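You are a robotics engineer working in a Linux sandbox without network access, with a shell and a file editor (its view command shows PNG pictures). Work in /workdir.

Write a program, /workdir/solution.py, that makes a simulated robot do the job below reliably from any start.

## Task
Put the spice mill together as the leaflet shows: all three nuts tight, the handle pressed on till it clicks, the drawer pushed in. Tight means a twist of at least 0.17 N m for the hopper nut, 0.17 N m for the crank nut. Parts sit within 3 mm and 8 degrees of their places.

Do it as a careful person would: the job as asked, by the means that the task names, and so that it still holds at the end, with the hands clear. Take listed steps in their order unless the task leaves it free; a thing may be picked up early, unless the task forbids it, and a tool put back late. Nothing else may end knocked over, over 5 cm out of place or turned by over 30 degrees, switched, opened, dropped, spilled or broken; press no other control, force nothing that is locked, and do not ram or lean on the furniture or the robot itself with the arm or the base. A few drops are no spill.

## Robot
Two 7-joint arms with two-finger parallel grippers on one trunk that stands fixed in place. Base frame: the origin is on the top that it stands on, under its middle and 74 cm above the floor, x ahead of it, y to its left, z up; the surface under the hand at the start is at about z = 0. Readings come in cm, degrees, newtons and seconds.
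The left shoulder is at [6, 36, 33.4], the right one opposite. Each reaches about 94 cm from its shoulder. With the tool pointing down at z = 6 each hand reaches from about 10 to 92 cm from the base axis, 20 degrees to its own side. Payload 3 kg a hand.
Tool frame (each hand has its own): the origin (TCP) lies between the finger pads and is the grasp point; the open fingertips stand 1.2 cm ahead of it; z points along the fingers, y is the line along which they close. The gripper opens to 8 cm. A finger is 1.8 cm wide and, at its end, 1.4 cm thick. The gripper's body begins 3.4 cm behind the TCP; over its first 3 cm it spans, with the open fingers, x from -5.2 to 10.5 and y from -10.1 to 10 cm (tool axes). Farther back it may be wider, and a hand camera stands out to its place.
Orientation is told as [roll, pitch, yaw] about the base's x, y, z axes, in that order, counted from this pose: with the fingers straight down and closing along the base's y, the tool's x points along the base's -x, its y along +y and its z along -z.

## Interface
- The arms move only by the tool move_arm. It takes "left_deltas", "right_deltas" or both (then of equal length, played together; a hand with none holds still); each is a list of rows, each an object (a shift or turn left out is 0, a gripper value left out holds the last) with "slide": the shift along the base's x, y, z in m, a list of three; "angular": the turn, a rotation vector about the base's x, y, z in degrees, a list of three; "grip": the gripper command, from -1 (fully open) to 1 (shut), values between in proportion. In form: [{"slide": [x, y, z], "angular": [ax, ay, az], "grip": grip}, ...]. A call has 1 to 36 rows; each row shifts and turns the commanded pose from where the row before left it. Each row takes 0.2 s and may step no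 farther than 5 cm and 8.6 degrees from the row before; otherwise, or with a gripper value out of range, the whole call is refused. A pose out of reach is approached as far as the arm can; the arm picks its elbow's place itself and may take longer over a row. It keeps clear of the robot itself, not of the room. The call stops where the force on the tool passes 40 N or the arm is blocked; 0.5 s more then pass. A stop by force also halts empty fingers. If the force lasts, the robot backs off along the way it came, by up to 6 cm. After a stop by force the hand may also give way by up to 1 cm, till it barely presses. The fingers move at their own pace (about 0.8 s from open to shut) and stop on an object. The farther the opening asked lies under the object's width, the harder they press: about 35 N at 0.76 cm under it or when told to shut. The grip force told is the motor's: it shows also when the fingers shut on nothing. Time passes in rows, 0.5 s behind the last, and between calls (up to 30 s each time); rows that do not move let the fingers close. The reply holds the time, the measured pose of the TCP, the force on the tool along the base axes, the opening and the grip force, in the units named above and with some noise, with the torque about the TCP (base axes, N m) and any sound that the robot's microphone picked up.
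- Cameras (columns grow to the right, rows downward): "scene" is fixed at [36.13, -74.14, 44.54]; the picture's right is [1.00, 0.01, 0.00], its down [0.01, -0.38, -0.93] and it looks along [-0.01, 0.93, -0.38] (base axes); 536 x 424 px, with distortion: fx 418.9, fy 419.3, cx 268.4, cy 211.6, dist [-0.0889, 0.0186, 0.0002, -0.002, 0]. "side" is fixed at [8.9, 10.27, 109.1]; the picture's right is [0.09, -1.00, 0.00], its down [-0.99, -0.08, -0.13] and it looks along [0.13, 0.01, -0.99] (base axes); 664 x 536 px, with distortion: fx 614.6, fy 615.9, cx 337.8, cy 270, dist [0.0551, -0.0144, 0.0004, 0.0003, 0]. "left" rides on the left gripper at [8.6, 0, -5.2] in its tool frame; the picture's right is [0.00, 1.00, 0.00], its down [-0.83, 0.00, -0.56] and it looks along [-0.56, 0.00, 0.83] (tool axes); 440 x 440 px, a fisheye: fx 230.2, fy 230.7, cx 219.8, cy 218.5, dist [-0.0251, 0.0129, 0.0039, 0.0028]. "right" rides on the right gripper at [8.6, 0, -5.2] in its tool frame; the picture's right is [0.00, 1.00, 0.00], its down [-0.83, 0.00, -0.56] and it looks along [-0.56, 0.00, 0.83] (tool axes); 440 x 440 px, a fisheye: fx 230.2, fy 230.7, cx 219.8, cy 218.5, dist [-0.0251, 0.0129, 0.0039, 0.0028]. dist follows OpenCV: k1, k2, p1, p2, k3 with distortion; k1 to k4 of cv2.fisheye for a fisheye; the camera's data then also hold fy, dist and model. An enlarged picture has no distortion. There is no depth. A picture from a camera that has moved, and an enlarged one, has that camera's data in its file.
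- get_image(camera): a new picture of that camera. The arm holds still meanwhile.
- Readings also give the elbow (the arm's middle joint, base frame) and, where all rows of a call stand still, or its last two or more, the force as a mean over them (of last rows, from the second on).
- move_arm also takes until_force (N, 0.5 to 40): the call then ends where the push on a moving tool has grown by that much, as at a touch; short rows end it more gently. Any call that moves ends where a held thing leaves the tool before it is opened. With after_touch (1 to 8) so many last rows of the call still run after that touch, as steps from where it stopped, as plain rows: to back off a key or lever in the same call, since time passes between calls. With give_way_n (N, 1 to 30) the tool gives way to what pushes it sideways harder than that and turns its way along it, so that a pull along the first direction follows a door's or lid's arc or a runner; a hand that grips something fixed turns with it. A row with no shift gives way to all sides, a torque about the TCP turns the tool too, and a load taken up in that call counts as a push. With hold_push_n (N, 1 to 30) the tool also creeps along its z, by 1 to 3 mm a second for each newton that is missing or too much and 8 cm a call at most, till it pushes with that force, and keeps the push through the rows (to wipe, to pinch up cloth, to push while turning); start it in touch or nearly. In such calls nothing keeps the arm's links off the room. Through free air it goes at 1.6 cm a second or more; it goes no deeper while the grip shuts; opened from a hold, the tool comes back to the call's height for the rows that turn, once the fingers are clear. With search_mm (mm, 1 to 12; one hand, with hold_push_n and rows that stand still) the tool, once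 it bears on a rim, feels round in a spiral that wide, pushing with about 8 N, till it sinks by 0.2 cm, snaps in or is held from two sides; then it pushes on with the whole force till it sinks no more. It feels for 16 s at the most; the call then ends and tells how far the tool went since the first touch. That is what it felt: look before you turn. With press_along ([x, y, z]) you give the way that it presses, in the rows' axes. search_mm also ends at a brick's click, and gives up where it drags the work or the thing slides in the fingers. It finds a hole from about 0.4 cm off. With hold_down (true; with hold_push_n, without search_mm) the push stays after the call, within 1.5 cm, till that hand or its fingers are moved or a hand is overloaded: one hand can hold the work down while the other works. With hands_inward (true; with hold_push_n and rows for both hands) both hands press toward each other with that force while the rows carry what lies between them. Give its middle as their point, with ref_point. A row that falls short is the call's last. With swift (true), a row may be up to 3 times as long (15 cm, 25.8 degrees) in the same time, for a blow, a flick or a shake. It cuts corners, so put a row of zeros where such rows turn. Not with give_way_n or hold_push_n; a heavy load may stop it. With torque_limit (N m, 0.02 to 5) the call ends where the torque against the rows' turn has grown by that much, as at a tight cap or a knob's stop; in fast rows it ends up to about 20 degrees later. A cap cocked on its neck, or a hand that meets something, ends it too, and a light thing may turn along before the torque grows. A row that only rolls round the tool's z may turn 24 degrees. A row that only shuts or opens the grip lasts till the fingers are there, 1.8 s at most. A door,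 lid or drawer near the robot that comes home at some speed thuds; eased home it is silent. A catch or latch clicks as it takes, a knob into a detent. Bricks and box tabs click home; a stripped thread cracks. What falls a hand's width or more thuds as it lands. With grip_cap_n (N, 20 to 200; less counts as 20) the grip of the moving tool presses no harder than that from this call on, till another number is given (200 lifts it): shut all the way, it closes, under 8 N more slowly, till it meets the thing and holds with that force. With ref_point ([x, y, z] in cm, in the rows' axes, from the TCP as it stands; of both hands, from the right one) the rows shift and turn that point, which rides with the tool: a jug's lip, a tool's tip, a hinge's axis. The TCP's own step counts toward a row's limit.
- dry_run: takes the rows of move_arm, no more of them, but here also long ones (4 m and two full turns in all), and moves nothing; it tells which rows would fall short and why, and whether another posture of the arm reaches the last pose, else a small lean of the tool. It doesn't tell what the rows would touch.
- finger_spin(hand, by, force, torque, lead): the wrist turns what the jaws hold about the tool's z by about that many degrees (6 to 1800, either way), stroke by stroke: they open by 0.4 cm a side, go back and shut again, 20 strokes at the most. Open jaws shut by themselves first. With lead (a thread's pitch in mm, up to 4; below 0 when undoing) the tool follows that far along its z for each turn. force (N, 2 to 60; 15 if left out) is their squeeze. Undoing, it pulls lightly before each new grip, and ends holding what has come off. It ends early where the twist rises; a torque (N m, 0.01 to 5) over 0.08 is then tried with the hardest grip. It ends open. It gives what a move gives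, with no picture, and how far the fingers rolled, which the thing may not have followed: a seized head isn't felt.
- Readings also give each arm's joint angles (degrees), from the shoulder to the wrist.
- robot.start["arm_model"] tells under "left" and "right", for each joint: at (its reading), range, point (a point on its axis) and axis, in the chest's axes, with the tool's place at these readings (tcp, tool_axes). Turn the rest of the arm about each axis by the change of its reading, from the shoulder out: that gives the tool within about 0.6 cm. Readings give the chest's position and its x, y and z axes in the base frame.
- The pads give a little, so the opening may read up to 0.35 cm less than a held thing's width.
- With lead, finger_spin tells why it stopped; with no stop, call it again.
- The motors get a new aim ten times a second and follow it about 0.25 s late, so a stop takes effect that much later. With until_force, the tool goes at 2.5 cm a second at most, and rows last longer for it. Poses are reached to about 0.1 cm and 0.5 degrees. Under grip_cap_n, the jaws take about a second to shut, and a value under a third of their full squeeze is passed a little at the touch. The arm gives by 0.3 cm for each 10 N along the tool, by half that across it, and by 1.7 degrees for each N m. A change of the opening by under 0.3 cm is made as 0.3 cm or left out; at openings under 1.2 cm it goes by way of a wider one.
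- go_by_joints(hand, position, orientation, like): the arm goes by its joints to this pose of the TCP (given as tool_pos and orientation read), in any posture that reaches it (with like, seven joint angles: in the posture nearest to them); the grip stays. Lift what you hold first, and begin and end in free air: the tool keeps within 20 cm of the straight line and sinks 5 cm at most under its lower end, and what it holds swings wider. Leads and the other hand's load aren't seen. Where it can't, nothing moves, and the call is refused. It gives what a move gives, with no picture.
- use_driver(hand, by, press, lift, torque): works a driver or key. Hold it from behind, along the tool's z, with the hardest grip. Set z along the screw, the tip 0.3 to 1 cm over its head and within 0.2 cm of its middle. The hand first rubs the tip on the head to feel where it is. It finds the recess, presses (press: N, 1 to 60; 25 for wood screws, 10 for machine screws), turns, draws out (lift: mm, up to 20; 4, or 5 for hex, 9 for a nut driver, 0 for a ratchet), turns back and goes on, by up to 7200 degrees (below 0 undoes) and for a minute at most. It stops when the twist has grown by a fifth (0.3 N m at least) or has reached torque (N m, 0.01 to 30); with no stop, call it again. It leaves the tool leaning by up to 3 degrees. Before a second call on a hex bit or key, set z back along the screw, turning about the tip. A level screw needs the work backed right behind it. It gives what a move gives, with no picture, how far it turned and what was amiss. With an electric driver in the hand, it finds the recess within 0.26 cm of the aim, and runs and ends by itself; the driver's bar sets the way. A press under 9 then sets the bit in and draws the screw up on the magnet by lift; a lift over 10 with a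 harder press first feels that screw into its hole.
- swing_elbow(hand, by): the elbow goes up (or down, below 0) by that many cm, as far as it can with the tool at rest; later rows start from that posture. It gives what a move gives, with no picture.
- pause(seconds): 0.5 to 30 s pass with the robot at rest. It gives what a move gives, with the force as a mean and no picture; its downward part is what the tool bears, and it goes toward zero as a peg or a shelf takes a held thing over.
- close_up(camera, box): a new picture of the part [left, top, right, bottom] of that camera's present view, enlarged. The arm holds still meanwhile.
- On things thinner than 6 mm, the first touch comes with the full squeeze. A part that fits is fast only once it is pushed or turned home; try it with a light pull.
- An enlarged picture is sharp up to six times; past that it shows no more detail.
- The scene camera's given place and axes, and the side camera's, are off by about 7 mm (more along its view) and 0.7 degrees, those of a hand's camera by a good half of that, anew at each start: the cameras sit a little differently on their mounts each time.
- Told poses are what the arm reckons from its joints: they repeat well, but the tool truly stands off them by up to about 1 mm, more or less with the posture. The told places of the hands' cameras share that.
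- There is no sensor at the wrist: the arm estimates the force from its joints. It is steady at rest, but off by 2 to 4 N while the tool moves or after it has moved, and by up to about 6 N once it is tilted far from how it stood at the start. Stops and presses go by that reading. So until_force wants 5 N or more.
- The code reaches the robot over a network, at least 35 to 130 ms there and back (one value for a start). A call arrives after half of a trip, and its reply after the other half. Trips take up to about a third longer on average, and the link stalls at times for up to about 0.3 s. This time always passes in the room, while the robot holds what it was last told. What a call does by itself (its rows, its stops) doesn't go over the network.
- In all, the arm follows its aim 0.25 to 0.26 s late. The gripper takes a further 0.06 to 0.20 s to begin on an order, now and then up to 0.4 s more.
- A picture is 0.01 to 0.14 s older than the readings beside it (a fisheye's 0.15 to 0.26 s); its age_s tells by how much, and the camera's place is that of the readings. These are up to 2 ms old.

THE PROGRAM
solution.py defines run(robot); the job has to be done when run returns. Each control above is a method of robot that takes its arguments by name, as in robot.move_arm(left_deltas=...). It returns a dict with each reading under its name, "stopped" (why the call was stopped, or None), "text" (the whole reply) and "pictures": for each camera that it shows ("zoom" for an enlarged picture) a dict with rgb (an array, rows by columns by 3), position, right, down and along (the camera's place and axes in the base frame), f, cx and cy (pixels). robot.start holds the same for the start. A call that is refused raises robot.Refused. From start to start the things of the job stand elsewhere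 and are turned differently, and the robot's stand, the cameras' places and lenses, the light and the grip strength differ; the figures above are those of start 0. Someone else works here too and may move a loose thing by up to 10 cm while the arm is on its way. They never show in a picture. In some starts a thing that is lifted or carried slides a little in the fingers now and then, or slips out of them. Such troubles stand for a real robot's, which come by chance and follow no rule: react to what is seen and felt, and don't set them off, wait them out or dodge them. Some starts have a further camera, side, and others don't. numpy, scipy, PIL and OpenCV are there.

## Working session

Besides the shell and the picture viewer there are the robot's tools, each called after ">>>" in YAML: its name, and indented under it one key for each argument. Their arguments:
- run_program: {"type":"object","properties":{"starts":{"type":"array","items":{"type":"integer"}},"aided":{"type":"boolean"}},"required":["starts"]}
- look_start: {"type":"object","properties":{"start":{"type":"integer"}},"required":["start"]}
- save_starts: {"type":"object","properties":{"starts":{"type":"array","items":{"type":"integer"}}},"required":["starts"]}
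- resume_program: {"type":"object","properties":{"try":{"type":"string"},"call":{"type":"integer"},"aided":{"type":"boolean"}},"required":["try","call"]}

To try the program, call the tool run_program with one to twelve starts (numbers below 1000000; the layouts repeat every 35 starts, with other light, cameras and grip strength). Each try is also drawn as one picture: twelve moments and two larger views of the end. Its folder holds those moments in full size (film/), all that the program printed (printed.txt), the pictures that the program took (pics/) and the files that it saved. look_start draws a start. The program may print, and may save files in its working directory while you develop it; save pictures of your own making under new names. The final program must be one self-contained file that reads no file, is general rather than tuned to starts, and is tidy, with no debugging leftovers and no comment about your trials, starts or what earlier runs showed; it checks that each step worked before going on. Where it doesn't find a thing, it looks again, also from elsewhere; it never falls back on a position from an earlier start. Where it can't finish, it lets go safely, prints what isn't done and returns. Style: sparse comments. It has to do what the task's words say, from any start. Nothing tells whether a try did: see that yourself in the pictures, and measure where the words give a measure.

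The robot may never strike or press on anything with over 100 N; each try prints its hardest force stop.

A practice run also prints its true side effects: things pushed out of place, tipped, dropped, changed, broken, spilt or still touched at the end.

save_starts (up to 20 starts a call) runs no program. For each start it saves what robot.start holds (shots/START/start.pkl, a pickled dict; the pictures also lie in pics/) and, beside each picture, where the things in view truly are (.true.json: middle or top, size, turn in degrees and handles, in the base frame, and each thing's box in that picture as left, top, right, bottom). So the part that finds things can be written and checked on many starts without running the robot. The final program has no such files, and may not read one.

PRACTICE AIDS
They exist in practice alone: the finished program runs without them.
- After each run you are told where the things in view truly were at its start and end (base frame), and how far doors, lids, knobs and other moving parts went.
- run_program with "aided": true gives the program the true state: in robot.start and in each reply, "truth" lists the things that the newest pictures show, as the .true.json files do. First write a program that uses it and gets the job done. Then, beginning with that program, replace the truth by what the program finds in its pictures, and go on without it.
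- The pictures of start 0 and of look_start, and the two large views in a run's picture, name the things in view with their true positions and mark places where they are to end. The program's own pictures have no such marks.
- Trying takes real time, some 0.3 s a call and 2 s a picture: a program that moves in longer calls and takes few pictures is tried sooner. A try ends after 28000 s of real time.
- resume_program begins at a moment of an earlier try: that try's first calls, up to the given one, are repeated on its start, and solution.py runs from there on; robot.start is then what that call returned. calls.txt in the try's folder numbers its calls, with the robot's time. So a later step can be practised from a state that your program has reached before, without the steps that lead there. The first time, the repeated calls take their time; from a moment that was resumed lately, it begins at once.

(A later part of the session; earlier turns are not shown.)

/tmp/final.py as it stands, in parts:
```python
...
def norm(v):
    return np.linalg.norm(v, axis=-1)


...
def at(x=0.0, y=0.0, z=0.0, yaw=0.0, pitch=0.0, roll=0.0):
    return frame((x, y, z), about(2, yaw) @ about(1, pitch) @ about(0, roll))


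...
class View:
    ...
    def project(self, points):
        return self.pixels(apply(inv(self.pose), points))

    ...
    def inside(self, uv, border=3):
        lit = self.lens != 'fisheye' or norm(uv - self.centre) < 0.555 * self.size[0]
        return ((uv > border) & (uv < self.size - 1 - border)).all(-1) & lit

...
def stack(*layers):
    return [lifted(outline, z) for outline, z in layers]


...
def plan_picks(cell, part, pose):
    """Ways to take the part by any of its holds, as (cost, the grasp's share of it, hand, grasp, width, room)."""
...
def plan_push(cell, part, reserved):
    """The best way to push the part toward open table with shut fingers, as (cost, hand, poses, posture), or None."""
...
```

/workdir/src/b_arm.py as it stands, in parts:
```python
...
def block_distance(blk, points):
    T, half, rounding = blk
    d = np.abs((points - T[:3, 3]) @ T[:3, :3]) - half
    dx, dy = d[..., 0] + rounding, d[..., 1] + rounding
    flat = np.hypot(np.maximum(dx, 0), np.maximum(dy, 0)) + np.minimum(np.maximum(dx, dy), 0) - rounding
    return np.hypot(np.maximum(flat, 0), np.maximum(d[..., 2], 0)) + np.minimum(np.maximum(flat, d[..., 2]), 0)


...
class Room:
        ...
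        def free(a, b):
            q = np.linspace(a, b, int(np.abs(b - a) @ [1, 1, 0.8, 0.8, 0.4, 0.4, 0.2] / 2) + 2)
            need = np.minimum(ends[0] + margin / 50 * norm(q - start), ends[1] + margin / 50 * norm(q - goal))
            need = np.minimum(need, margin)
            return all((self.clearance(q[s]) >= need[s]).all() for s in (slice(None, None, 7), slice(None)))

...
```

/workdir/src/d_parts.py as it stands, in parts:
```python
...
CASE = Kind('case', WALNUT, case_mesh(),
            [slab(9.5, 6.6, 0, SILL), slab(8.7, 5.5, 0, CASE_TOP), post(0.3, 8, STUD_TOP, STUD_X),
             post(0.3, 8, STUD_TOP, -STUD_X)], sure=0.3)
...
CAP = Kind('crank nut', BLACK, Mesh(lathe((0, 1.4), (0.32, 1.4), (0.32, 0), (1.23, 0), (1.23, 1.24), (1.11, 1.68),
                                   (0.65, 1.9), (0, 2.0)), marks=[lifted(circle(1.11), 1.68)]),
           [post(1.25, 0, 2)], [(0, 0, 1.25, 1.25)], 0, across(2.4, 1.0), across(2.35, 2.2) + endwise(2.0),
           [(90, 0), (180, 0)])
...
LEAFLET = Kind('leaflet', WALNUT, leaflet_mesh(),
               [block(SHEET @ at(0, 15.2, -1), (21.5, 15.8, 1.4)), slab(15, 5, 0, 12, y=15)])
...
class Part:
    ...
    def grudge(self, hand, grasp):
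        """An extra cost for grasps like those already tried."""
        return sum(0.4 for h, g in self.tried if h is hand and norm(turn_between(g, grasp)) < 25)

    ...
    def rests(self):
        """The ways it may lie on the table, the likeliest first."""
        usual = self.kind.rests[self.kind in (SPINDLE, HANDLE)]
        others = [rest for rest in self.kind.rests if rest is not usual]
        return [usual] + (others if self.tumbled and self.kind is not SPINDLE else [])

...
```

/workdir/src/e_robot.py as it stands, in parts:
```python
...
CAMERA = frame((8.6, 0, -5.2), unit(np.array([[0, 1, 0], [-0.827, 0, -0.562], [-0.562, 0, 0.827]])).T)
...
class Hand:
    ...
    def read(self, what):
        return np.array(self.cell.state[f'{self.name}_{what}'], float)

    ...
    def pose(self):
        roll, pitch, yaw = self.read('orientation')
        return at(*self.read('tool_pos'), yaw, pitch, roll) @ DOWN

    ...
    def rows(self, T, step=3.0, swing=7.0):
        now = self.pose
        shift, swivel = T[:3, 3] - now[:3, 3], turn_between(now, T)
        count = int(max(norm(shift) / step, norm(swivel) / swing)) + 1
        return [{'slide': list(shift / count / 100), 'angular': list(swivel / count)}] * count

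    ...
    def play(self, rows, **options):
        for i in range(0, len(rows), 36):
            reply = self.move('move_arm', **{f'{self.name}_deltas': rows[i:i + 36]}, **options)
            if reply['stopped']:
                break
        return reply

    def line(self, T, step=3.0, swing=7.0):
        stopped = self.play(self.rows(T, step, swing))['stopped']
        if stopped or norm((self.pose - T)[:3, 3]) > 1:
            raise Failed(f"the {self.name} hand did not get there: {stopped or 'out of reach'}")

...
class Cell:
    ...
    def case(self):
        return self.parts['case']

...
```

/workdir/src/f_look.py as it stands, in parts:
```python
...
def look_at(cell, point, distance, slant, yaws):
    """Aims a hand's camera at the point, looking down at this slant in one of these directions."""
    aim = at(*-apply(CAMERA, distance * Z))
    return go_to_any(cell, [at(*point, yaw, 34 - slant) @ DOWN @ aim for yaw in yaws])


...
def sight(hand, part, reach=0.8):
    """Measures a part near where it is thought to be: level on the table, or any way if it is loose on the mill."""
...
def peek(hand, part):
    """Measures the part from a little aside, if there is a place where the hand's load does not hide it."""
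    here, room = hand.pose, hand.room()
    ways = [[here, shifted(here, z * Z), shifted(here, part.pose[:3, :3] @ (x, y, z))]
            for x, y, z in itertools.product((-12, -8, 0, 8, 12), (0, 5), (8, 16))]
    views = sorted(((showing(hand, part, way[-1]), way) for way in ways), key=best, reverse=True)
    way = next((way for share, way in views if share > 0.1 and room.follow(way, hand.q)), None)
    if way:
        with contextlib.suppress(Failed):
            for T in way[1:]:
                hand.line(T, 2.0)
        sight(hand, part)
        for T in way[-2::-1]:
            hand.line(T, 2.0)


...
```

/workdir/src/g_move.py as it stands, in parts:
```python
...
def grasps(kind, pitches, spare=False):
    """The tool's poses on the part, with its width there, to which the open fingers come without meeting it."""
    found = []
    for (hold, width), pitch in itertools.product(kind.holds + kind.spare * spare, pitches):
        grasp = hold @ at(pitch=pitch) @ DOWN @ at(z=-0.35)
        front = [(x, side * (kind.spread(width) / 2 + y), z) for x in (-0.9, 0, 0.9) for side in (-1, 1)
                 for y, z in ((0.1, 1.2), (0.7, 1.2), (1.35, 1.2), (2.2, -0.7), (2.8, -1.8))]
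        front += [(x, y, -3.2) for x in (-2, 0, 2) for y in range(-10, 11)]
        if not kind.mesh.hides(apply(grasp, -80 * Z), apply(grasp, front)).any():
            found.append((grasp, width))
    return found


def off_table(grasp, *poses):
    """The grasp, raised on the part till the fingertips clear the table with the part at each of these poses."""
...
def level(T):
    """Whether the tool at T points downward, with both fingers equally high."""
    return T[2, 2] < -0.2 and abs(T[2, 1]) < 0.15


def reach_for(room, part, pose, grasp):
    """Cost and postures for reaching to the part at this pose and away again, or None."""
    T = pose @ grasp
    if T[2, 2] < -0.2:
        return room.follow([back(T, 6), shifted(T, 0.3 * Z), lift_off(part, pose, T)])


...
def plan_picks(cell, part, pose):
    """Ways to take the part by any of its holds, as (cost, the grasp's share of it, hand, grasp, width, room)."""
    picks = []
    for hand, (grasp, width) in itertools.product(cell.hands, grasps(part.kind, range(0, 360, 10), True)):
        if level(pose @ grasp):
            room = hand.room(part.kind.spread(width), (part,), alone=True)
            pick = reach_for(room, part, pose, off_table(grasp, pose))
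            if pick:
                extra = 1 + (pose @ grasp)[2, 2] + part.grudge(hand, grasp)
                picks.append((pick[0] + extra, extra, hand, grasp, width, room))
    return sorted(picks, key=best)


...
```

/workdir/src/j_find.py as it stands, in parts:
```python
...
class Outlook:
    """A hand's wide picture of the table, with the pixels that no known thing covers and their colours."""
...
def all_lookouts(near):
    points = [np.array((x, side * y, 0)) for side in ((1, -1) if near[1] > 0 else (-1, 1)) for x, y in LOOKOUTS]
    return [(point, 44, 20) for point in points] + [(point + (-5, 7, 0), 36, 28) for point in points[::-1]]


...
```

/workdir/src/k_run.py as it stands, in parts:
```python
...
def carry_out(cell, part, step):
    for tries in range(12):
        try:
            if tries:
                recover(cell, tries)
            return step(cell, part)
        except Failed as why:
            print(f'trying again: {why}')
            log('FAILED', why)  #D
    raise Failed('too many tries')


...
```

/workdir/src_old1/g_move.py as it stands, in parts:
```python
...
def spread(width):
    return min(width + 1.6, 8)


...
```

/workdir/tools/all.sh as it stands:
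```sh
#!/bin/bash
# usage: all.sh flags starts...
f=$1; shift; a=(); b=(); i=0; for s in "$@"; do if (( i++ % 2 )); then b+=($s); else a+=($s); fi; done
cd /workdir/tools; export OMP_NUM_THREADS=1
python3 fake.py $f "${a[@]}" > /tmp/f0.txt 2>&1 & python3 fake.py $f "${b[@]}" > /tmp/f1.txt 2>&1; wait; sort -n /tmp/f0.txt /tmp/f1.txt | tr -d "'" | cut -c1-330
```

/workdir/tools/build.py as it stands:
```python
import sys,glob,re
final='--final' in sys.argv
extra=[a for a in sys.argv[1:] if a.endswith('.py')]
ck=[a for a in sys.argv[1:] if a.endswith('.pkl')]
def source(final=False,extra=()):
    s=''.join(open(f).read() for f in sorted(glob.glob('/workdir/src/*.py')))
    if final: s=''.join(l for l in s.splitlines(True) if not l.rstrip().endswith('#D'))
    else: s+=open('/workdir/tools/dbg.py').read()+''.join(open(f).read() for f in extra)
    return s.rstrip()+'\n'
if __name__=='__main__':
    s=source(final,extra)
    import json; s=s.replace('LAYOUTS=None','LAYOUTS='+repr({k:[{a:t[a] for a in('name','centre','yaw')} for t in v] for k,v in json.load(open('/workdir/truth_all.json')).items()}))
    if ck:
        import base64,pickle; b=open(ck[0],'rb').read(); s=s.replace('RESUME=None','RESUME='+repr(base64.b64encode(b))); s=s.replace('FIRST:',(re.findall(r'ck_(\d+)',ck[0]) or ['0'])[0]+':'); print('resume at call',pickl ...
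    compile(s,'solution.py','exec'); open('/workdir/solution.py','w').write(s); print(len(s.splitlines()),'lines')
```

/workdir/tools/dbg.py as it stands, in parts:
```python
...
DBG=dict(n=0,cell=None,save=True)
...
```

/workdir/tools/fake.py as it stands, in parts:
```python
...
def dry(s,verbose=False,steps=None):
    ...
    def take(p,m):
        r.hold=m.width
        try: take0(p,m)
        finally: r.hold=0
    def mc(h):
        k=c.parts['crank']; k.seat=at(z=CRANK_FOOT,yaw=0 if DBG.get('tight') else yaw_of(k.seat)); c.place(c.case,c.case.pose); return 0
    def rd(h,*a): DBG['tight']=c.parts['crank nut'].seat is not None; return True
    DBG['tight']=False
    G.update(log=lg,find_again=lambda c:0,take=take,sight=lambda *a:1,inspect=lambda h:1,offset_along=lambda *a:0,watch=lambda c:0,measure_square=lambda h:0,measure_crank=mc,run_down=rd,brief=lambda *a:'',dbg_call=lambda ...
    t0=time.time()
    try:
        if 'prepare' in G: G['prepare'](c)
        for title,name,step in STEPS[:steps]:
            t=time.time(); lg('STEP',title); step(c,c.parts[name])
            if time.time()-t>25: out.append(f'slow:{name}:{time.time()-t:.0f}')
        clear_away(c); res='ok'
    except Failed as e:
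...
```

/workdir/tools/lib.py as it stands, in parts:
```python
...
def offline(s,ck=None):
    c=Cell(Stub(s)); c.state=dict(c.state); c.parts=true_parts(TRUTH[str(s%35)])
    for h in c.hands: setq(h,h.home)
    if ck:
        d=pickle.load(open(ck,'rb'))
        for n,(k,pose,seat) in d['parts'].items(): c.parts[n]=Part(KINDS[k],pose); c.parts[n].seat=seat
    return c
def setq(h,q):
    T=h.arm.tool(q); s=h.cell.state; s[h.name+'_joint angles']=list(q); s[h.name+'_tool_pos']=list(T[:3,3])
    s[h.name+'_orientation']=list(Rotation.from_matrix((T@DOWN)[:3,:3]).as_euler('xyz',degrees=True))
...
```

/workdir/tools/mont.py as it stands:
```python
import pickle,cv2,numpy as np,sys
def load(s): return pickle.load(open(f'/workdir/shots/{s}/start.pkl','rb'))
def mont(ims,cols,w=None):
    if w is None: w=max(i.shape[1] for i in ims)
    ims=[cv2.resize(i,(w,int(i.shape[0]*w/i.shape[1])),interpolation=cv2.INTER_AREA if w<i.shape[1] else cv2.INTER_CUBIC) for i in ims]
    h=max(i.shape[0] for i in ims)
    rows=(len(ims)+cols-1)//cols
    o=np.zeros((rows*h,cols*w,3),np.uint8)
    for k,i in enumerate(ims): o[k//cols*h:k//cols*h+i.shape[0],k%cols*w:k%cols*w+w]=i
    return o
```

```bash
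cd /workdir; ls runs/070_start165 | grep -v "^d[0-9]"; ls runs/070_start165/film; cat tools/lib.py; cat tools/dbg.py | head -120
```

```text
calls.txt
ck_1.pkl
ck_2.pkl
ck_3.pkl
ck_4.pkl
ck_5.pkl
ck_6.pkl
ck_7.pkl
ck_8.pkl
ck_cal.pkl
film
film.png
log.txt
pics
printed.txt
solution.py
00_0s.png
01_53s.png
02_149s.png
03_259s.png
04_502s.png
05_765s.png
06_1046s.png
07_1290s.png
08_1766s.png
09_2172s.png
10_2812s.png
11_3010s.png
import sys,glob,pickle,json,os
sys.path.insert(0,'/workdir/tools')
import build
exec(compile(build.source(False),'src','exec'))
from mont import mont
TRUTH=json.load(open('/workdir/truth_all.json'))
def loadd(pat): return [pickle.load(open(f,'rb')) for f in sorted(glob.glob(pat))]
def show(ims,cols=4,w=440,name='m'): cv2.imwrite(f'/workdir/v/{name}.png',mont([cv2.resize(i,(w,w*i.shape[0]//i.shape[1])) for i in ims],cols,w))
class Stub:
    class Refused(Exception): pass
    def __init__(self,s): self.start=pickle.load(open(f'/workdir/shots/{s%35}/start.pkl','rb'))
def offline(s,ck=None):
    c=Cell(Stub(s)); c.state=dict(c.state); c.parts=true_parts(TRUTH[str(s%35)])
    for h in c.hands: setq(h,h.home)
    if ck:
        d=pickle.load(open(ck,'rb'))
        for n,(k,pose,seat) in d['parts'].items(): c.parts[n]=Part(KINDS[k],pose); c.parts[n].seat=seat
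    return c
def setq(h,q):
    T=h.arm.tool(q); s=h.cell.state; s[h.name+'_joint angles']=list(q); s[h.name+'_tool_pos']=list(T[:3,3])
    s[h.name+'_orientation']=list(Rotation.from_matrix((T@DOWN)[:3,:3]).as_euler('xyz',degrees=True))
def why(room,T):
    qs=room.arm.postures(T,6.)
    if not len(qs): return 'noIK'
    g=room.clearance(qs); q=qs[g.argmax()]
    if g.max()>0: return f'ok{g.max():.1f}'
    c,r=room.arm.spheres(q,room.extra); c=c[0]; owner=np.r_[OWNER,[7]*len(room.extra)]; out=[]
    for i,b in enumerate(room.blocks):
        d=block_distance(b,c)-r-np.where(owner<6,1.5,0); k=d.argmin()
        if d[k]<0: out.append(f'blk{b[1].round(1)}:link{owner[k]}#{k}:{d[k]:.1f}')
    for b in room.stand:
        d=np.where(owner>=3,block_distance(b,c)-r-.3,9); k=d.argmin()
        if d[k]<0: out.append(f'stand{b[1].round(1)}:link{owner[k]}:{d[k]:.1f}')
    return f'{g.max():.1f} '+' '.join(out)
SEATS={'spindle':at(z=5.47),'burr ring':at(z=6.95),'hopper':at(z=8.6),'hopper nut':at(7.2,0,9.1),'hopper nut 2':at(-7.2,0,9.1),'collar':at(z=13.1),'crank':at(z=14.35),'crank nut':at(z=15.15),'handle':at(7.2,0,15.1)}
def built(s,n=9):
    c=offline(s)
    for k in list(SEATS)[:n]: c.parts[k].seat=SEATS[k]
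    c.place(c.case,c.case.pose); return c
def short(room,T):
    w=why(room,T).split(' ',1)
    if len(w)==1 or not w[1]: return w[0]
    items=[x for x in w[1].replace('blk','\nblk').replace('stand','\nstand').split('\n') if x]
    return min(items,key=lambda x:float(x.split(':')[-1])).strip()
def wide_views(runs=('031_start20','031_start21','032_start21','035_start2'),starts=range(35)):
    """(label, layout, view, screens, joint angles)"""
    for s in starts:
        c=Cell(Stub(s))
        for h in c.hands: yield f's{s}{h.name[0]}',s,c.lenses[h.name],h.screens,h.name,[g.q for g in c.hands]
    for r in runs:
        for f in sorted(glob.glob(f'/workdir/runs/{r}/d*_wide.pkl')):
            d=pickle.load(open(f,'rb')); s=int(f.split('/')[-2].split('start')[1])%35
            yield f.split('/')[-2]+os.path.basename(f)[:4],s,mkview(d),[(gripper_mesh(d['w']),d['tool'])],d['hand'],d['qs']
def silhouette(v,mesh,T):
    m=np.zeros(v.rgb.shape[:2],np.uint8)
    for t in (v.project(apply(T,mesh.triangles))*16).round().astype(np.int32): cv2.fillConvexPoly(m,t,1,cv2.LINE_8,4)
    return m

# ---- debugging (not in the final build)
import pickle, time, warnings
warnings.filterwarnings('ignore',message='Gimbal')
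np.set_printoptions(suppress=True,linewidth=200)
DBG=dict(n=0,cell=None,save=True)
def fmt(T): return f"{T[:3,3].round(2)} ypr{(Rotation.from_matrix(T[:3,:3]).as_euler('ZYX',degrees=True).round(1)+0)}"
def log(*a):
    c=DBG['cell']; print(f"[{c.state['time_s'] if c else 0:.0f}s #{getattr(c,'ncalls',0)}]",*a,file=open('log.txt','a'))
def overlay(v,items,screens=(),scale=1.0):
    g=np.clip(np.log(.5)/np.log(np.clip(np.median(v.rgb)/255,.05,.9)),.55,1.2)
    im=cv2.resize((255*(v.rgb[:,:,::-1]/255.)**g).astype(np.uint8),None,fx=scale,fy=scale,interpolation=cv2.INTER_CUBIC)
    for (mesh,T),col in zip(items,itertools.cycle([(255,255,0),(255,0,255),(0,255,0)])):
        p,_=traced(v,mesh,T,screens,130)
        for u in (v.project(apply(T,p))+.5)*scale-.5: cv2.circle(im,tuple((u*16).round().astype(int)),12,col,-1,cv2.LINE_AA,4)
    return im
def dbg(name,v,items=(),screens=(),**more):
    if not DBG['save']: return
    DBG['n']+=1; name=f"d{DBG['n']:03d}_{name.replace(' ','_')}"
    cv2.imwrite(name+'.png',overlay(v,items,screens))
    d=dict(rgb=v.rgb,told=v.told,mount=v.mount,focal=v.focal,centre=v.centre,lens=v.lens,dist=v.dist,poses=[T for _,T in items],**more)
    pickle.dump(d,open(name+'.pkl','wb'))
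def mkview(d,mount=None):
    T=d['told']; return View(dict(rgb=d['rgb'],position=T[:3,3],right=T[:3,0],down=T[:3,1],along=T[:3,2],f=d['focal'][0],fy=d['focal'][1],cx=d['centre'][0],cy=d['centre'][1],model=d.get('lens'),dist=d.get('dist')),d.get('mount',np.eye(4)) if mount is None else mount)
def brief(r,h):
    t=[l for l in r['text'].splitlines() if not l.startswith(('left_','right_','chest','time_s','stops so far')) and 'joints allow' not in l]
    return f"pos{r[h+'_tool_pos']} o{r[h+'_orientation']} F{r[h+'_force']} M{r[h+'_moment']} w{r[h+'_width']} g{r[h+'_grip_force']}"
TRUE={'spice mill case':(CASE,at()),'mill hopper':(HOPPER,at()),'burr spindle':(SPINDLE,at(z=.8)),'spindle holder':(HOLDER,at()),'burr ring':(RING,at()),'spindle collar':(COLLAR,at()),'hopper nut':(NUT,at()),'crank nut':(CAP,at()),'crank handle':(HANDLE,at(-1.75,0,1.4,pitch=94)),'mill crank':(CRANK,at(-3.58)),'mill drawer':(DRAWER,at(0,-3.3)),'mill leaflet':(LEAFLET,at(0,-9.6))}
def true_parts(things):
    P={}
    for t in things:
        k,o=TRUE[t['name']]; n=k.name if k.name not in P else k.name+' 2'
        P[n]=Part(k,at(*t['centre'][:2],0,t['yaw'])@o)
    if 'holder' not in P and 'spindle' in P: P['holder']=Part(HOLDER,P['spindle'].pose@at(z=-.8))
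    return P
def dbg_call(cell,control,arguments,reply):
    DBG['cell']=cell; cell.ncalls=getattr(cell,'ncalls',0)+1
    if 'left_tool_pos' in reply:
        t=[l for l in reply['text'].splitlines() if not l.startswith(('left_','right_','chest','time_s','stops so far')) and 'joints allow' not in l]
        if t: log(control,'says',t)
    true_things(cell)
    if 'truth' in reply: DBG['truth']=reply['truth']['things'] if isinstance(reply['truth'],dict) else reply['truth']; moved(cell,DBG['truth'])
def watch(c):
    if 'truth' in DBG and DBG.get('watch',True): c.call('get_image',camera='scene')
def moved(c,things):
    for t in things:
        k=TRUE.get(t['name'],(0,))[0]; ps=[p for p in c.parts.values() if p.kind is k and p.pose is not None]
        if not ps or any(h.held in ps for h in c.hands) or (t['centre'][2]>5.5 and k not in(SPINDLE,LEAFLET)) or any(p.seat is not None for p in ps if k is not NUT): continue
        d=min(norm((p.middle if k is not LEAFLET else apply(p.pose,(0,9.6,13.3)))[:2]-t['centre'][:2]) for p in ps); key=(t['name'],round(d/3))
        if d>1.6 and key not in DBG.setdefault('seen',set()):
            DBG['seen'].add(key); log('MOVED',t['name'],round(d,1),t['centre'],t['yaw'],t['tilt'],[h.pose[:3,3].round().tolist() for h in c.hands])
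def tlog(c,*parts):
    """true places in the case frame (aided runs)"""
    if 'truth' not in DBG: return
    c.call('get_image',camera='scene'); th=DBG['truth']
    cs=[t for t in th if t['name']=='spice mill case']
    for t in th:
        if any(TRUE.get(t['name'],(0,))[0] is p.kind and norm(p.middle-t['centre'])<6 for p in parts):
            C=at(*cs[0]['centre'][:2],0,cs[0]['yaw']) if cs else c.case.pose
            log('  TRUE',t['name'],'rel',apply(inv(C),t['centre']).round(2),'yaw',round(wrap(t['yaw']-yaw_of(C))),'tilt',t['tilt'],t['foot_top_z'])
KINDS={k.name:k for k in (CASE,HOLDER,SPINDLE,RING,HOPPER,NUT,COLLAR,CRANK,CAP,HANDLE,DRAWER,LEAFLET)}
def checkpoint(c,name):
    if not DBG['save']: return
    c.call('pause',seconds=.5); c.model=getattr(c,'model',None) or {k:c.robot.start[k] for k in('arm_model','chest position')}
    d=dict(model=c.model,lenses={n:dict(rgb=np.zeros((2,2,3),np.uint8),size=v.size,told=v.told,focal=v.focal,centre=v.centre,lens=v.lens,dist=v.dist) for n,v in c.lenses.items()},
           parts={n:(p.kind.name,p.pose,p.seat) for n,p in c.parts.items()},ncalls=c.ncalls,
           hands=[(h.mount,h.home,next((n for n,p in c.parts.items() if p is h.held),None),h.grasp,h.span) for h in c.hands])
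    pickle.dump(d,open(f'ck_{name}.pkl','wb')); log('CHECKPOINT',name)
def make_cell(robot):
    if RESUME is None:
        c=Cell(robot); c.model={k:robot.start[k] for k in('arm_model','chest position')}; return c
    import base64; d=pickle.loads(base64.b64decode(RESUME))
    robot.start.update(d['model']); robot.start['pictures']={}
    c=Cell(robot); c.model=d['model']; c.ncalls=d['ncalls']
    for n,l in d['lenses'].items(): c.lenses[n]=mkview(l); c.lenses[n].size=l['size']
    for n,(k,pose,seat) in d['parts'].items(): c.parts[n]=Part(KINDS[k],pose); c.parts[n].seat=seat
    if c.parts['hopper'].seat is not None: c.case.mesh=MILL.mesh
    for p in c.parts.values():
        if p.kind in(NUT,CAP) and p.seat is not None: p.to_turn=0
    for h,(h.mount,h.home,held,h.grasp,h.span) in zip(c.hands,d['hands']): h.held=c.parts.get(held)
    return c
def layout_truth(robot):
    th=robot.start['truth']; th=th['things'] if isinstance(th,dict) else th
    def d(L): return sum(min(norm(np.array(t['centre'])-u['centre']) for u in L if u['name']==t['name']) for t in th if t['name'] in TRUE and 'holder' not in t['name'])
    k=min(LAYOUTS,key=lambda k:d(LAYOUTS[k])); log('layout',k,round(d(LAYOUTS[k]),1)); return LAYOUTS[k]
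LAYOUTS=None
RESUME=None
def true_things(c):
    if not hasattr(c,'things'):
        c.things=layout_truth(c.robot) if 'truth' in c.robot.start and LAYOUTS else []
    return c.things
def dbg_found(o,part,view,first,score,pose):
    if pose is None: return
    c=o.hand.cell; k=part.kind; ok=o.suits(k,pose) if k not in(LEAFLET,) else None
    ps=[p for p in true_parts(true_things(c)).values() if p.kind is k]; err=''
    if ps:
        p=min(ps,key=lambda p:norm(p.middle-apply(pose,k.middle))); d=norm(p.middle-apply(pose,k.middle))
        a=abs(wrap(yaw_of(pose)-yaw_of(p.pose),k.period)) if k.period else angle_between(pose[:3,2],p.pose[:3,2])
        err=f"{'RIGHT' if d<1.5 else 'FALSE'} off {d:.1f} turned {a:.0f}"
    log('found',k.name,round(first,2),round(score,2),ok,np.round(DBG.get('shares',0),2),err,pose[:2,3].round())
    dbg('far '+k.name,view,[(k.mesh,pose)],o.hand.screens,kind=k.name,tool=o.hand.pose,w=o.hand.width,err=err,score=score)
def dbg_survey(c):
    c.model={k:c.robot.start[k] for k in('arm_model','chest position')}
    T=true_parts(true_things(c)); out=[]
    for n,p in c.parts.items():
        ts=[t for t in T.values() if t.kind is p.kind]
        if not ts: continue
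        t=min(ts,key=lambda t:norm(t.middle-p.middle)); k=p.kind; d=norm(t.middle-p.middle)
        a=abs(wrap(yaw_of(t.pose)-yaw_of(p.pose),k.period)) if k.period else angle_between(t.pose[:3,2],p.pose[:3,2])
        if d>.4 or a>5: out.append(f'{n} {d:.1f} {a:.0f}')
    log('SURVEY',out); checkpoint(c,'cal')
def dbg_held(part):
    ts=[t for t in DBG.get('truth',()) if TRUE.get(t['name'],(0,))[0] is part.kind]
    if not ts: return ''
    t=min(ts,key=lambda t:norm(part.middle-t['centre']))
    return f"err {norm(part.middle-t['centre']):.1f} tilt {t['tilt']}/{angle_between(part.pose[:3,2],Z):.0f}"
def ylog(c,nut):
    if 'truth' not in DBG: return
    for cam in ('scene','left','right'):
        c.call('get_image',camera=cam); th=DBG['truth']
```

```bash
cd /workdir; sed -n 20,45p runs/070_start165/log.txt | cut -c1-220; sed -n 105,114p runs/070_start165/calls.txt | cut -c1-300
```

```text
[105s #72] STEP room round the case
[105s #72] room [[39.0, 10.0], [27.0, 10.0]] ['hopper nut', 'crank nut']
[105s #72] shift hopper nut right 0.36 [23.71 -1.67  1.54] ypr[32.4 10.   0. ] [ 46. -40.   0.] ypr[-60.   0.   0.]
[130s #78] sight hopper nut 0.63 [23.59 -1.5  -0.  ] ypr[-7.6  0.   0. ] moved [-0.1   0.19  0.  ] ypr[0. 0. 0.]
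[138s #83] gripped pos[23.67, -1.5, 1.54] o[-0.3, 9.9, 32.4] F[-0.4, -1.1, 0.5] M[0.11, -0.1, -0.07] w2.42 g23.2
[140s #86] inspect hopper nut 0.73 change [0.01 0.14 0.  ] ypr[0. 0. 0.] 
[146s #90] inspect hopper nut 0.75 change [ 0.01 -0.01  0.04] ypr[0. 0. 0.] 
[151s #93] move_arm says ["stopped in row 5 (right hand): the force on the tool changed by as much as was asked; the commanded pose now lies on the row's line, as far along as the tool got"]
[151s #93] put pos[46.1, -40.15, 1.58] o[-0.7, 9.9, -20.4] F[1.1, -1.2, 0.2] M[0.14, 0.15, -0.05] w2.42 g22.5
[154s #95] room [[39.0, 10.0], [27.0, 10.0]] ['crank nut']
[154s #95] shift crank nut right 0.81 [27.38 10.27  2.53] ypr[162.4  20.    0. ] [ 42. -26.   0.] ypr[-90.   0.   0.]
[180s #101] sight crank nut 0.64 [27.27 10.38 -0.  ] ypr[2.4 0.  0. ] moved [-0.22  0.16  0.  ] ypr[0. 0. 0.]
[186s #105] gripped pos[27.14, 10.42, 2.55] o[-0.4, 20.4, 162.4] F[-0.5, -2.2, 0.8] M[0.1, -0.09, 0.0] w2.33 g23.5
[188s #108] inspect crank nut 0.76 change [ 0.   -0.02  0.08] ypr[0. 0. 0.] 
[191s #110] go_by_joints says ['heard: thud', 'stopped (right hand): the held thing left the tool; the commanded pose is now the measured one']
[191s #110] WIDTH 2.33 0.0
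[191s #110] FAILED the crank nut slipped out of the fingers
[198s #117] found case 0.81 0.84 True [0.99 0.89 1.  ]  [39. 10.]
[349s #205] room [[39.0, 10.0], [27.0, 10.0]] []
[360s #209] sight case 0.73 [39.36 10.37  0.  ] ypr[102.3   0.    0. ] moved [ 0.02 -0.08  0.  ] ypr[-0.1  0.   0. ]
[375s #218] carry pos[39.25, 10.27, 8.36] o[-0.2, 0.1, 72.5] F[0.6, -0.5, -21.5] M[0.01, -0.01, -0.03] w1.45 g0.1
[382s #219] carry pos[27.34, 10.34, 8.56] o[0.1, -0.3, 72.4] F[1.8, -0.5, -21.4] M[-0.01, 0.05, -0.19] w1.45 g0.0
[383s #220] carried pos[27.37, 10.44, 8.34] o[-0.1, -0.1, 72.4] F[0.5, 1.4, -6.6] M[-0.29, -0.22, 0.08] w1.45 g0.1
[387s #224] sight case 0.74 [27.35 10.41 -0.  ] ypr[102.1   0.    0. ] moved [-0.02  0.02 -0.  ] ypr[-0.2  0.   0. ]
[389s #225] CHECKPOINT 1
[389s #225] STEP spindle in its bearing
105 186.0 s move_arm
106 187.4 s move_arm
107 188.5 s pause
108 188.6 s close_up
109 189.8 s go_by_joints
110 191.3 s go_by_joints
111 192.1 s move_arm
112 192.9 s move_arm
113 195.1 s go_by_joints
114 197.1 s go_by_joints
```

```bash
cd /workdir; cat > /tmp/t.py <<'E'
from lib import *
import time
c=offline(25,'/workdir/runs/070_start165/ck_8.pkl')
DBG['save']=False
p=c.parts['crank nut']; p.tumbled=True
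for x,y,yaw in [(6.6,25.0,90),(6.6,25.0,0),(6.6,22,0),(6.6,16,0),(10,25.5,0),(13,28,0),(15,36,0),(7,7,0),(8,0,90),(0,15,0),(6,47.5,0)]:
    p.pose=at(x,y,0,yaw)@CAP.rests[1]
    t=time.time(); out=[]
    for sq in (0,0.8):
        c.squeeze=sq
        pk=plan_picks(c,p,p.pose); pu=plan_push(c,p,())
        out.append((len(pk), pk and (round(pk[0][0],1),pk[0][2].name), pu and (round(pu[0],1),pu[1].name)))
    print(x,y,yaw,out,round(time.time()-t),flush=True)
E
cd tools; OMP_NUM_THREADS=1 PYTHONPATH=.:$PYTHONPATH python3 /tmp/t.py
```

```text
6.6 25.0 90 [(0, [], None), (0, [], None)] 33
6.6 25.0 0 [(0, [], None), (0, [], None)] 28
6.6 22 0 [(3, (np.float64(1.7), 'right'), (np.float64(-0.9), 'right')), (3, (np.float64(1.7), 'right'), (np.float64(-1.1), 'left'))] 48
6.6 16 0 [(3, (np.float64(1.4), 'right'), (np.float64(-1.1), 'right')), (3, (np.float64(1.4), 'right'), (np.float64(-1.1), 'right'))] 75
10 25.5 0 [(0, [], None), (0, [], None)] 36
13 28 0 [(0, [], None), (0, [], None)] 35
15 36 0 [(0, [], None), (0, [], None)] 26
7 7 0 [(7, (np.float64(1.8), 'right'), (np.float64(1.9), 'right')), (7, (np.float64(0.8), 'right'), (np.float64(1.1), 'right'))] 63
8 0 90 [(0, [], None), (0, [], None)] 58
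0 15 0 [(2, (np.float64(2.4), 'right'), None), (2, (np.float64(2.4), 'right'), None)] 76
6 47.5 0 [(0, [], None), (0, [], None)] 21
```

View /workdir/runs/070_start165/film/11_3010s.png

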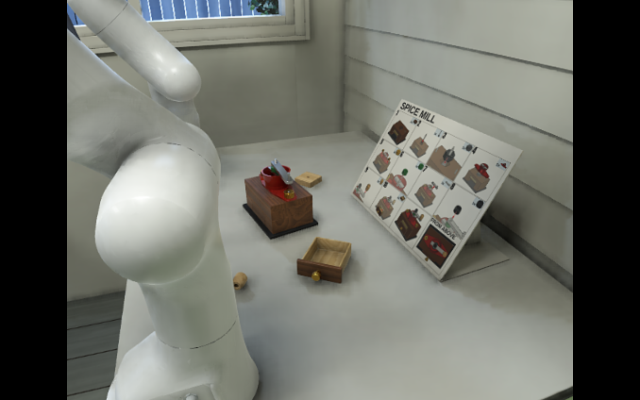

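```bash
cd /workdir; python3 - <<'E'
import re
p='src/f_look.py'; s=open(p).read()
s=s.replace("""        with contextlib.suppress(Failed):
            for T in way[1:]:
                hand.line(T, 2.0)
        sight(hand, part)
""","""        for T in way[1:]:
            if hand.play(hand.rows(T, 2.0))['stopped']:
                break
        sight(hand, part)
""")
open(p,'w').write(s)
p='src/k_run.py'; s=open(p).read()
s=s.replace("""        except Failed as why:
            print(f'trying again: {why}')""","""        except (Failed, cell.robot.Refused) as why:
            print(f'trying again: {why}')""")
open(p,'w').write(s)
E
cat > /tmp/t.py <<'E'
from lib import *
import lib
G=lib.__dict__
c=offline(25,'/workdir/runs/070_start165/ck_8.pkl')
DBG['save']=False
xs=np.arange(-6,74,2.);ys=np.arange(-70,71,2.)
P=np.stack(np.meshgrid(xs,ys,indexing='ij'),-1).reshape(-1,2); P=np.c_[P,0*P[:,0]+1]
cnt=np.zeros(len(P),int)
def travel(h,q,T=None,without=()): setq(h,q)
Hand.travel=travel
def cover(L):
    cnt=np.zeros(len(P),int)
    for point,d,s in L:
        try: h=look_at(c,point,d,s,(0,30,-30,60,-60))
        except Failed: print('no',point,d,s); continue
        v=copy.copy(c.lenses[h.name]); v.told=h.pose@CAMERA
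        o=Outlook(h,v,[p for p in c.known if p.kind in(CASE,LEAFLET)])
        uv=v.project(P); ok=v.inside(uv); u=np.clip(uv.round().astype(int),0,439)
        cnt+=ok&o.free[u[:,1],u[:,0]]&(norm(P-o.eye)<1.9*o.eye[2])
    return cnt
cnt=cover(all_lookouts(Y))
inb=np.min([block_distance(b,P) for b in c.stand+c.case.blocks],0)<0
for r,b,x in zip(cnt.reshape(len(xs),-1)[::-1],inb.reshape(len(xs),-1)[::-1],xs[::-1]):
    print('%4d'%x,''.join('#' if bb else '.' if k==0 else str(min(k,9)) for k,bb in zip(r[::-1],b[::-1])))
E
cd tools; OMP_NUM_THREADS=1 PYTHONPATH=.:$PYTHONPATH python3 /tmp/t.py
```

```text
no [ 21 -49   0] 36 28
  72 .......................................................................
  70 21311.2.21133333432113332211...................1233222322322111.1..1311
  68 2324323444443333344768763332...................124456666643222222234232
  66 4345544444444444477998765332.1..................23467766654433234344332
  64 454555566544445557889876633232..................13567766654535665543332
  62 454555566544555578899886633233..................13477776655545666653332
  60 555555567665565669999987653341...................3577876655556666655333
  58 45577677776766779999998877443....................3578886666767666665433
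  56 45577777777777789999998998741....................3778877767767666666543
  54 5667777778778899999999999994.....................1888898887767666666654
  52 566777777877889999999999999......................2888899888777666666644
  50 5666777778878899999999999997.........1246633699799988999887777666666644
  48 66667777778878999999999999999999999999999999999999999999977887766666544
  46 66666777777888899999999999999999999999999999999999999999988887766655554
  44 66667777777788899999999999999999999999999999999999999999888887766655544
  42 77677777777789999999999999999999999999999999999999999999888887766655544
  40 77777777777779999999999999999999999999999999999999999999888887776555544
  38 77778888777799999999999999999999999999999999999999999999888877776655545
  36 77778888887899999999999988999778714999999999999999999999888777766665665
  34 77788888889999999999999986562.#####799999999999999999999888877776666655
  32 7777888888999999999999986##########699999999999999999999888877776666655
  30 7777888999999999999999995##########599999999999999999999888887777666655
  28 7778888999999999999999988##########499999999999999999999888877776666555
  26 7778888999999999999999988.#########189999999999999999999888887777666555
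  24 6778889999999999999999988.##########99999999999999999999888877776666555
  22 67788889999999999999999994#######.3899999999999999999999888877776655554
  20 67788889999999999999999999##1699999999999999999999999999988877766555554
  18 57778899999999999999999999999999999999999999999999999999988877755555554
  16 56688899999999999999999999999999999999999999999999999999888876655555554
  14 566677887879777....14999999999999999999999999999984.....566666555555554
  12 45667777777761#######18999999999999999999999999991#######.5555555555543
  10 4446667776655#########199999999999898999899999991#########3455555555333
   8 4444656664441#########.6888999988765678788988885.#########.233555453333
   6 444444554444.#########.67888788653...46778888876.#########.222344333332
   4 443333433333.#########.4778777731#####5567777665.#########.222234333222
   2 333333333333.#########.666577652.#####.446775444.#########.222223332222
   0 333333332222.#########.354444442.#####.433433332.#########.111123322222
  -2 333222222222.#########.344444421.#####.332333332.#########.111111111222
  -4 222222222222.#########.4444444111#####1222333211.#########.111111111111
  -6 .............#########...........................#########.............
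```

```bash
cd /workdir; grep -n "grasps(" src/*.py; python3 - <<'E'
p='src/g_move.py'; s=open(p).read()
s=s.replace("itertools.product(kind.holds + kind.spare * spare, pitches):","itertools.product(kind.spare if spare else kind.holds, pitches):")
old=s[s.index("    for hand, (grasp, width) in itertools.product(cell.hands, grasps(part.kind, range(0, 360, 10), True)):"):s.index("    return sorted(picks, key=best)\n")]
new='''    for hand, spare in itertools.product(cell.hands, (False, True)):
        for grasp, width in grasps(part.kind, range(0, 360, 10), spare):
            if level(pose @ grasp):
                room = hand.room(part.kind.spread(width), (part,), alone=True)
                pick = reach_for(room, part, pose, off_table(grasp, pose))
                if pick:
                    extra = 1 + (pose @ grasp)[2, 2] + part.grudge(hand, grasp) + 0.7 * spare
                    picks.append((pick[0] + extra, extra, hand, grasp, width, room))
'''
s=s.replace(old,new)
open(p,'w').write(s)
p='tools/fake.py'; s=open(p).read()
s=s.replace("offset_along=lambda *a:0,","offset_along=lambda *a:0,check_seat=lambda *a:.6,")
open(p,'w').write(s)
E
cat src/i_drawer.py; (timeout 570 tools/all.sh -x $(seq 0 11) > /tmp/dry1.txt; cat /tmp/dry1.txt)
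```

```text
src/g_move.py:12:def grasps(kind, pitches, spare=False):
src/g_move.py:75:        for grasp, width in grasps(part.kind, fitting.pitches):
src/g_move.py:134:    for hand, (grasp, width) in itertools.product(cell.hands, grasps(part.kind, range(0, 360, 10), True)):
src/i_drawer.py:103:                 for hand in cell.hands for grasp, width in grasps(DRAWER, fitting.pitches)]


# ---------------------------------------------------------------- the drawer

DRAWER_SEAT, DRAWER_OUT, DRAWER_HALF = at(0, FRONT, SILL), 10.2, 5.6


def drawer_fitting(cell):
    way = [(0, -DRAWER_OUT, 3), (0, -DRAWER_OUT, 0.15), (0, -DRAWER_HALF, 0.15)]
    return Fitting(cell.case, [DRAWER_SEAT], (-30, -15, 0, 15, 30, 45), way)


def pressing(point, way, R):
    """The tool's pose with these axes at which the shut fingers, going this way, meet a face at this point."""
    spheres = finger_spheres(0)
    tips = spheres[spheres[:, 2] > -1]
    reach = ((tips[:, :3] - 0.6 * Z) @ R.T @ way + tips[:, 3]).max()
    return frame(point - reach * way - 0.6 * R[:, 2], R)


def plan_closings(cell):
    """Ways to push the drawer home by its knob, as (cost, hand, first pose, last pose, posture).

    Before the robot's stand there may be room only if the fingers start steep and flatten out.
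    """
    case = cell.case.pose
    way, knob = case[:3, 1], apply(case @ DRAWER_SEAT, (0, -2.85, 1.92))
    tilts = [(270, 45, 45), (270, 25, 45), (270, 12, 43), (270, 58, 58), (90, 15, 15), (90, 23, 23), (90, 31, 31)]
    rooms = [(hand, hand.room(0, (cell.parts['drawer'],), alone=True)) for hand in cell.hands]
    for swing, (yaw, *both), (hand, room) in itertools.product((0, -15, 15, -30, 30), tilts, rooms):
        start, T = (pressing(knob - out * way, way, (case @ at(yaw=swing, roll=tilt) @ at(yaw=yaw) @ DOWN)[:3, :3])
                    for out, tilt in zip((DRAWER_HALF + 1.2, 0), both))
        plan = room.follow([shifted(start, 4 * Z), start, shifted(T, 0.2 * way)])
        if plan:
            yield plan[0] + (abs(swing) + np.ptp(both)) / 100, hand, start, T, plan[1][0]


def start_drawer(cell, part):
    """Slides the drawer half way in."""
    empty_hands(cell)
    fitting = drawer_fitting(cell)
    move = fetch(cell, part, fitting)
    hand, way = move.hand, cell.case.pose[:3, 1]
    home = line_up(move, cell.case, fitting.way[1])
    # Held a little low, the drawer's back end slides on the plinth, which is level with the opening's floor.
    tries = [(0, 0)] + [(x, z) for z in (-0.1, -0.35) for x in (0, 0.11, -0.11, 0.22, -0.22, 0.33, -0.33)]
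    offsets = [x * cell.case.pose[:3, 0] + z * Z for x, z in tries]
    started = peck_in(hand, shifted(home, (2 - DRAWER_OUT) * way), way, offsets, 0.4)
    T = shifted(started, (DRAWER_OUT - 2 - DRAWER_HALF) * way)
    hand.touch(T, 0.3, 8)
    log('slid', (hand.pose - T)[:3, 3].round(2), brief(cell.state, hand.name))  #D
    out = DRAWER_HALF + (T - hand.pose)[:3, 3] @ way
    if out > DRAWER_HALF + 0.6:
        raise Failed('the drawer does not go in')
    part.seat = at(y=-out) @ DRAWER_SEAT
    let_go(hand, cell.case.pose @ part.seat, move.width + 1.2, retreat(hand.pose))
    tlog(cell, part)  #D


def fit_drawer(cell, part):
    if part.seat is None:
        start_drawer(cell, part)
    plans = sorted(plan_closings(cell), key=best)
    if not plans:
        raise Failed('no way to push the drawer')
    _, hand, start, T, q = plans[min(part.pushes // 2, len(plans) - 1)]
    way = cell.case.pose[:3, 1]
    part.pushes += 1
    park(hand.other)
    hand.grip(0)
    hand.travel(q, shifted(start, 4 * Z))
    hand.line(start, 1.0)
    met = hand.touch(T, 0.2, 11) or hand.touch(shifted(T, 1.5 * way), 0.15, 10)
    log('closed', (hand.pose - T)[:3, 3] @ way, brief(cell.state, hand.name), fmt(inv(cell.case.pose) @ T @ DOWN))  #D
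    part.seat = DRAWER_SEAT
    part.pose = cell.case.pose @ part.seat
    hand.way_out.append(start)
    hand.back_out()
    hand.grip(8)
    yaws = yaw_of(cell.case.pose) + np.array([30, 150, 60, 120, 0, 180, 90, -20, 200])
    hand = look_at(cell, part.pose[:3, 3] + 2 * Z, 26, 28, yaws)
    sight(hand, cell.case)
    out = offset_along(hand, part, -way, DRAWER_HALF + 1)
    tlog(cell, part)  #D
    if out > 0.2 or not met:
        raise Failed('the drawer is not home')


# ---------------------------------------------------------------- making room round the case

def has_room(cell, pose):
    """Whether the mill can be built and its drawer put in with the case at this pose."""
    if not 25 < pose[0, 3] < 46 or min(norm((pose[:3, 3] - hand.arm.shoulder)[:2]) for hand in cell.hands) < 27:
        return False
    lane = np.concatenate([apply(pose @ at(y=-out) @ DRAWER_SEAT, DRAWER.mesh.points) for out in (3, 7, DRAWER_OUT)])
    if gap(cell.stand + cell.parts['holder'].blocks + cell.parts['leaflet'].blocks, lane) < 3:
        return False
    parts = cell.parts
    cell.parts = {'case': Part(MILL, pose), 'drawer': Part(DRAWER), 'holder': parts['holder'], 'leaflet': parts['leaflet']}
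    try:
        fitting = drawer_fitting(cell)
        plans = [hand.room(DRAWER.spread(width), alone=True).follow(way_in(fitting, DRAWER_SEAT, grasp))
                 for hand in cell.hands for grasp, width in grasps(DRAWER, fitting.pitches)]
        return sum(plan[0] < 2.5 for plan in plans if plan) >= 2 and any(plan[0] < 2.5 for plan in plan_closings(cell))
    finally:
        cell.parts = parts


def swept(route):
    outline = np.concatenate([lifted(oblong(9.5, 6.6), 0.5), lifted(oblong(8.7, 5.5), CASE_TOP)])
    outline = np.linspace(outline, outline[[1, 2, 3, 0, 5, 6, 7, 4]], 12).reshape(-1, 3)
    return np.concatenate([apply(blend(A, B, s), outline) for A, B in zip(route, route[1:])
                           for s in np.linspace(0, 1, int(norm((A - B)[:3, 3]) / 1.5) + 2)])


def plan_room(cell, stuck):
    """The easiest route for the case to a place with room, or None, and the loose parts that lie in its way."""
    start, plans = cell.case.pose, []
    loose = [part for part in cell.loose if part.kind is not SPINDLE and part not in stuck]
    low = [blk for part in (cell.parts['holder'], *stuck) for blk in part.blocks]
    things = [cell.stand + cell.parts['leaflet'].blocks, low] + [part.blocks for part in loose]
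    now = np.array([gap(blocks, swept([start, start])) for blocks in things])
    wanted = np.minimum(now - 0.3, [4, 2.3] + [4] * len(loose))
    for shift in grid(26, 2):
        goal = shifted(start, shift)
        if 26 < goal[0, 3] < 45:
            crowded = [gap(blocks, swept([goal, goal])) for blocks in things] < wanted
            for via in ([], [shifted(start, shift * X)], [shifted(start, shift * Y)]) if not crowded[:2].any() else ():
                route = [start, *via, goal]
                points = swept(route)
                hit = crowded | ([gap(blocks, points) for blocks in things] < np.minimum(wanted, 1.8))
                if not hit[:2].any():
                    length = np.abs(shift).sum() + 1 if via else norm(shift)
                    plans.append((length + 10 * hit.sum(), route, list(itertools.compress(loose, hit[2:]))))
    suits = {}
    for _, route, in_way in sorted(plans, key=best):
        goal = route[-1]
        key = tuple(goal[:2, 3].round(1))
        if key not in suits:
            suits[key] = all(has_room(cell, shifted(goal, error)) for error in (0 * X, X, -X, Y, -Y))
        if suits[key] and plan_carry(cell, route):
            return route, in_way
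    return None, []


def plan_carry(cell, route):
    """A hand, its pose on the case and its first posture for carrying the case along this route, or None."""
    plans = []
    for hand, yaw in itertools.product(cell.hands, range(30, 360, 60)):
        hook = at(z=CASE_TOP - 0.25, yaw=yaw) @ DOWN
        poses = [pose @ hook for pose in route]
        plan = hand.room(1.3, (cell.case,), alone=True).follow([back(poses[0], 6), *poses, back(poses[-1], 6)])
        if plan:
            plans.append((plan[0], hand, hook, plan[1][0]))
    return min(plans, key=best, default=None)


def carry_case(cell, route):
    """Carries the bare case just clear of the table, on the fingers spread in its pocket."""
    _, hand, hook, q = plan_carry(cell, route)
    park(hand.other)
    hand.grip(0)
    hand.travel(q, back(cell.case.pose @ hook, 6))
    sight(hand, cell.case)
    T = cell.case.pose @ hook
    hand.line(back(T, 2.5))
    if hand.touch(T, 0.4, 10) and norm((hand.pose - T)[:3, 3]) > 0.5:
        raise Failed('the fingers do not go into the pocket')
    hand.settle(T)
    hand.grip(4)
    hand.way_out = []
    # Most of this rise goes into the arm's give under the weight.
    hand.play([{'slide': [0, 0, 0.0016]}] * 5)
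    log('carry', brief(cell.state, hand.name))  #D
    for pose in route[1:]:
        if hand.play(hand.rows(frame((*pose[:2, 3], hand.pose[2, 3]), T[:3, :3]), 0.4))['stopped']:
            break
    else:
        log('carry', brief(cell.state, hand.name))  #D
        hand.play([{'slide': [0, 0, -0.0014]}] * 5)
    log('carried', brief(cell.state, hand.name))  #D
    cell.place(cell.case, shifted(cell.case.pose, (hand.pose - T)[:3, 3] * (1, 1, 0)))
    hand.grip(0)
    hand.play([{'slide': [0, 0, 0.01]}] * 6)
    sight(hand, cell.case, 1.5)


def make_room(cell, case):
    """Moves the case if the drawer would not go in where it stands, as far as that can be done."""
    stuck = []
    for _ in range(12):
        route, in_way = (None, []) if has_room(cell, case.pose) else plan_room(cell, stuck)
        if not route:
            return
        log('room', [T[:2, 3].round().tolist() for T in route], [part.kind.name for part in in_way])  #D
        reserved = [block(blend(A, B, s) @ at(z=5), (9.5, 6.6, 5)) for A, B in zip(route, route[1:]) for s in (0.3, 0.6, 1)]
        if not in_way:
            carry_case(cell, route)
        elif not any(clear(cell, part, reserved) for clear in (put_aside, push_out) for part in in_way):
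            stuck += in_way
```

```bash
cd /workdir; pgrep -af fake.py; cat /tmp/f0.txt /tmp/f1.txt | cut -c1-250
```

```text
0 ok ['shift:burr ring', 'shift:hopper', 'shift:collar', 'shift:crank nut']  47s 3785deg
2 ok ["room([[39,19],[27,19],[27,17]],['hoppernut'])", 'shift:hopper nut', 'room([[39,19],[27,19],[27,17]],[])', 'shift:hopper', 'shift:hopper nut', 'push:crank', 'shift:crank', 'slow:crank:34']  89s 3838deg
4 ok ['shift:hopper nut', 'shift:crank', 'shift:handle', 'shift:drawer']  45s 3586deg
6 ok ['shift:hopper nut', 'shift:hopper nut', 'shift:crank', 'shift:drawer']  47s 4135deg
8 ok ['shift:hopper nut', 'shift:crank', 'shift:handle']  35s 3122deg
10 ok ['shift:crank', 'shift:crank nut', 'shift:handle']  36s 3790deg
1 ok ["room([[23,8],[33,4]],['hoppernut','drawer'])", 'shift:hopper nut', "room([[23,8],[33,4]],['drawer'])", 'shift:drawer', 'room([[23,8],[33,4]],[])', 'slow:case:56', 'shift:handle']  77s 3619deg
3 ok ["room([[19,3],[27,5]],['handle','hoppernut'])", 'shift:handle', "room([[19,3],[27,5]],['hoppernut'])", 'shift:hopper nut', 'room([[19,3],[27,5]],[])', 'shift:hopper', 'shift:crank']  50s 3956deg
5 ok ['shift:hopper nut', 'shift:crank', 'shift:handle']  34s 3883deg
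7 ok ['shift:burr ring', 'shift:handle', 'shift:drawer']  39s 3436deg
9 ok ['shift:hopper nut', 'shift:handle']  31s 3627deg
```

```bash
cd /workdir; (tools/all.sh -x $(seq 11 34) > /tmp/dry2.txt; cat /tmp/dry2.txt)
```

```text
Still running in the background as job /tmp/bash_jobs.1000/9c7ba2ac3728 (pid 15316).
```

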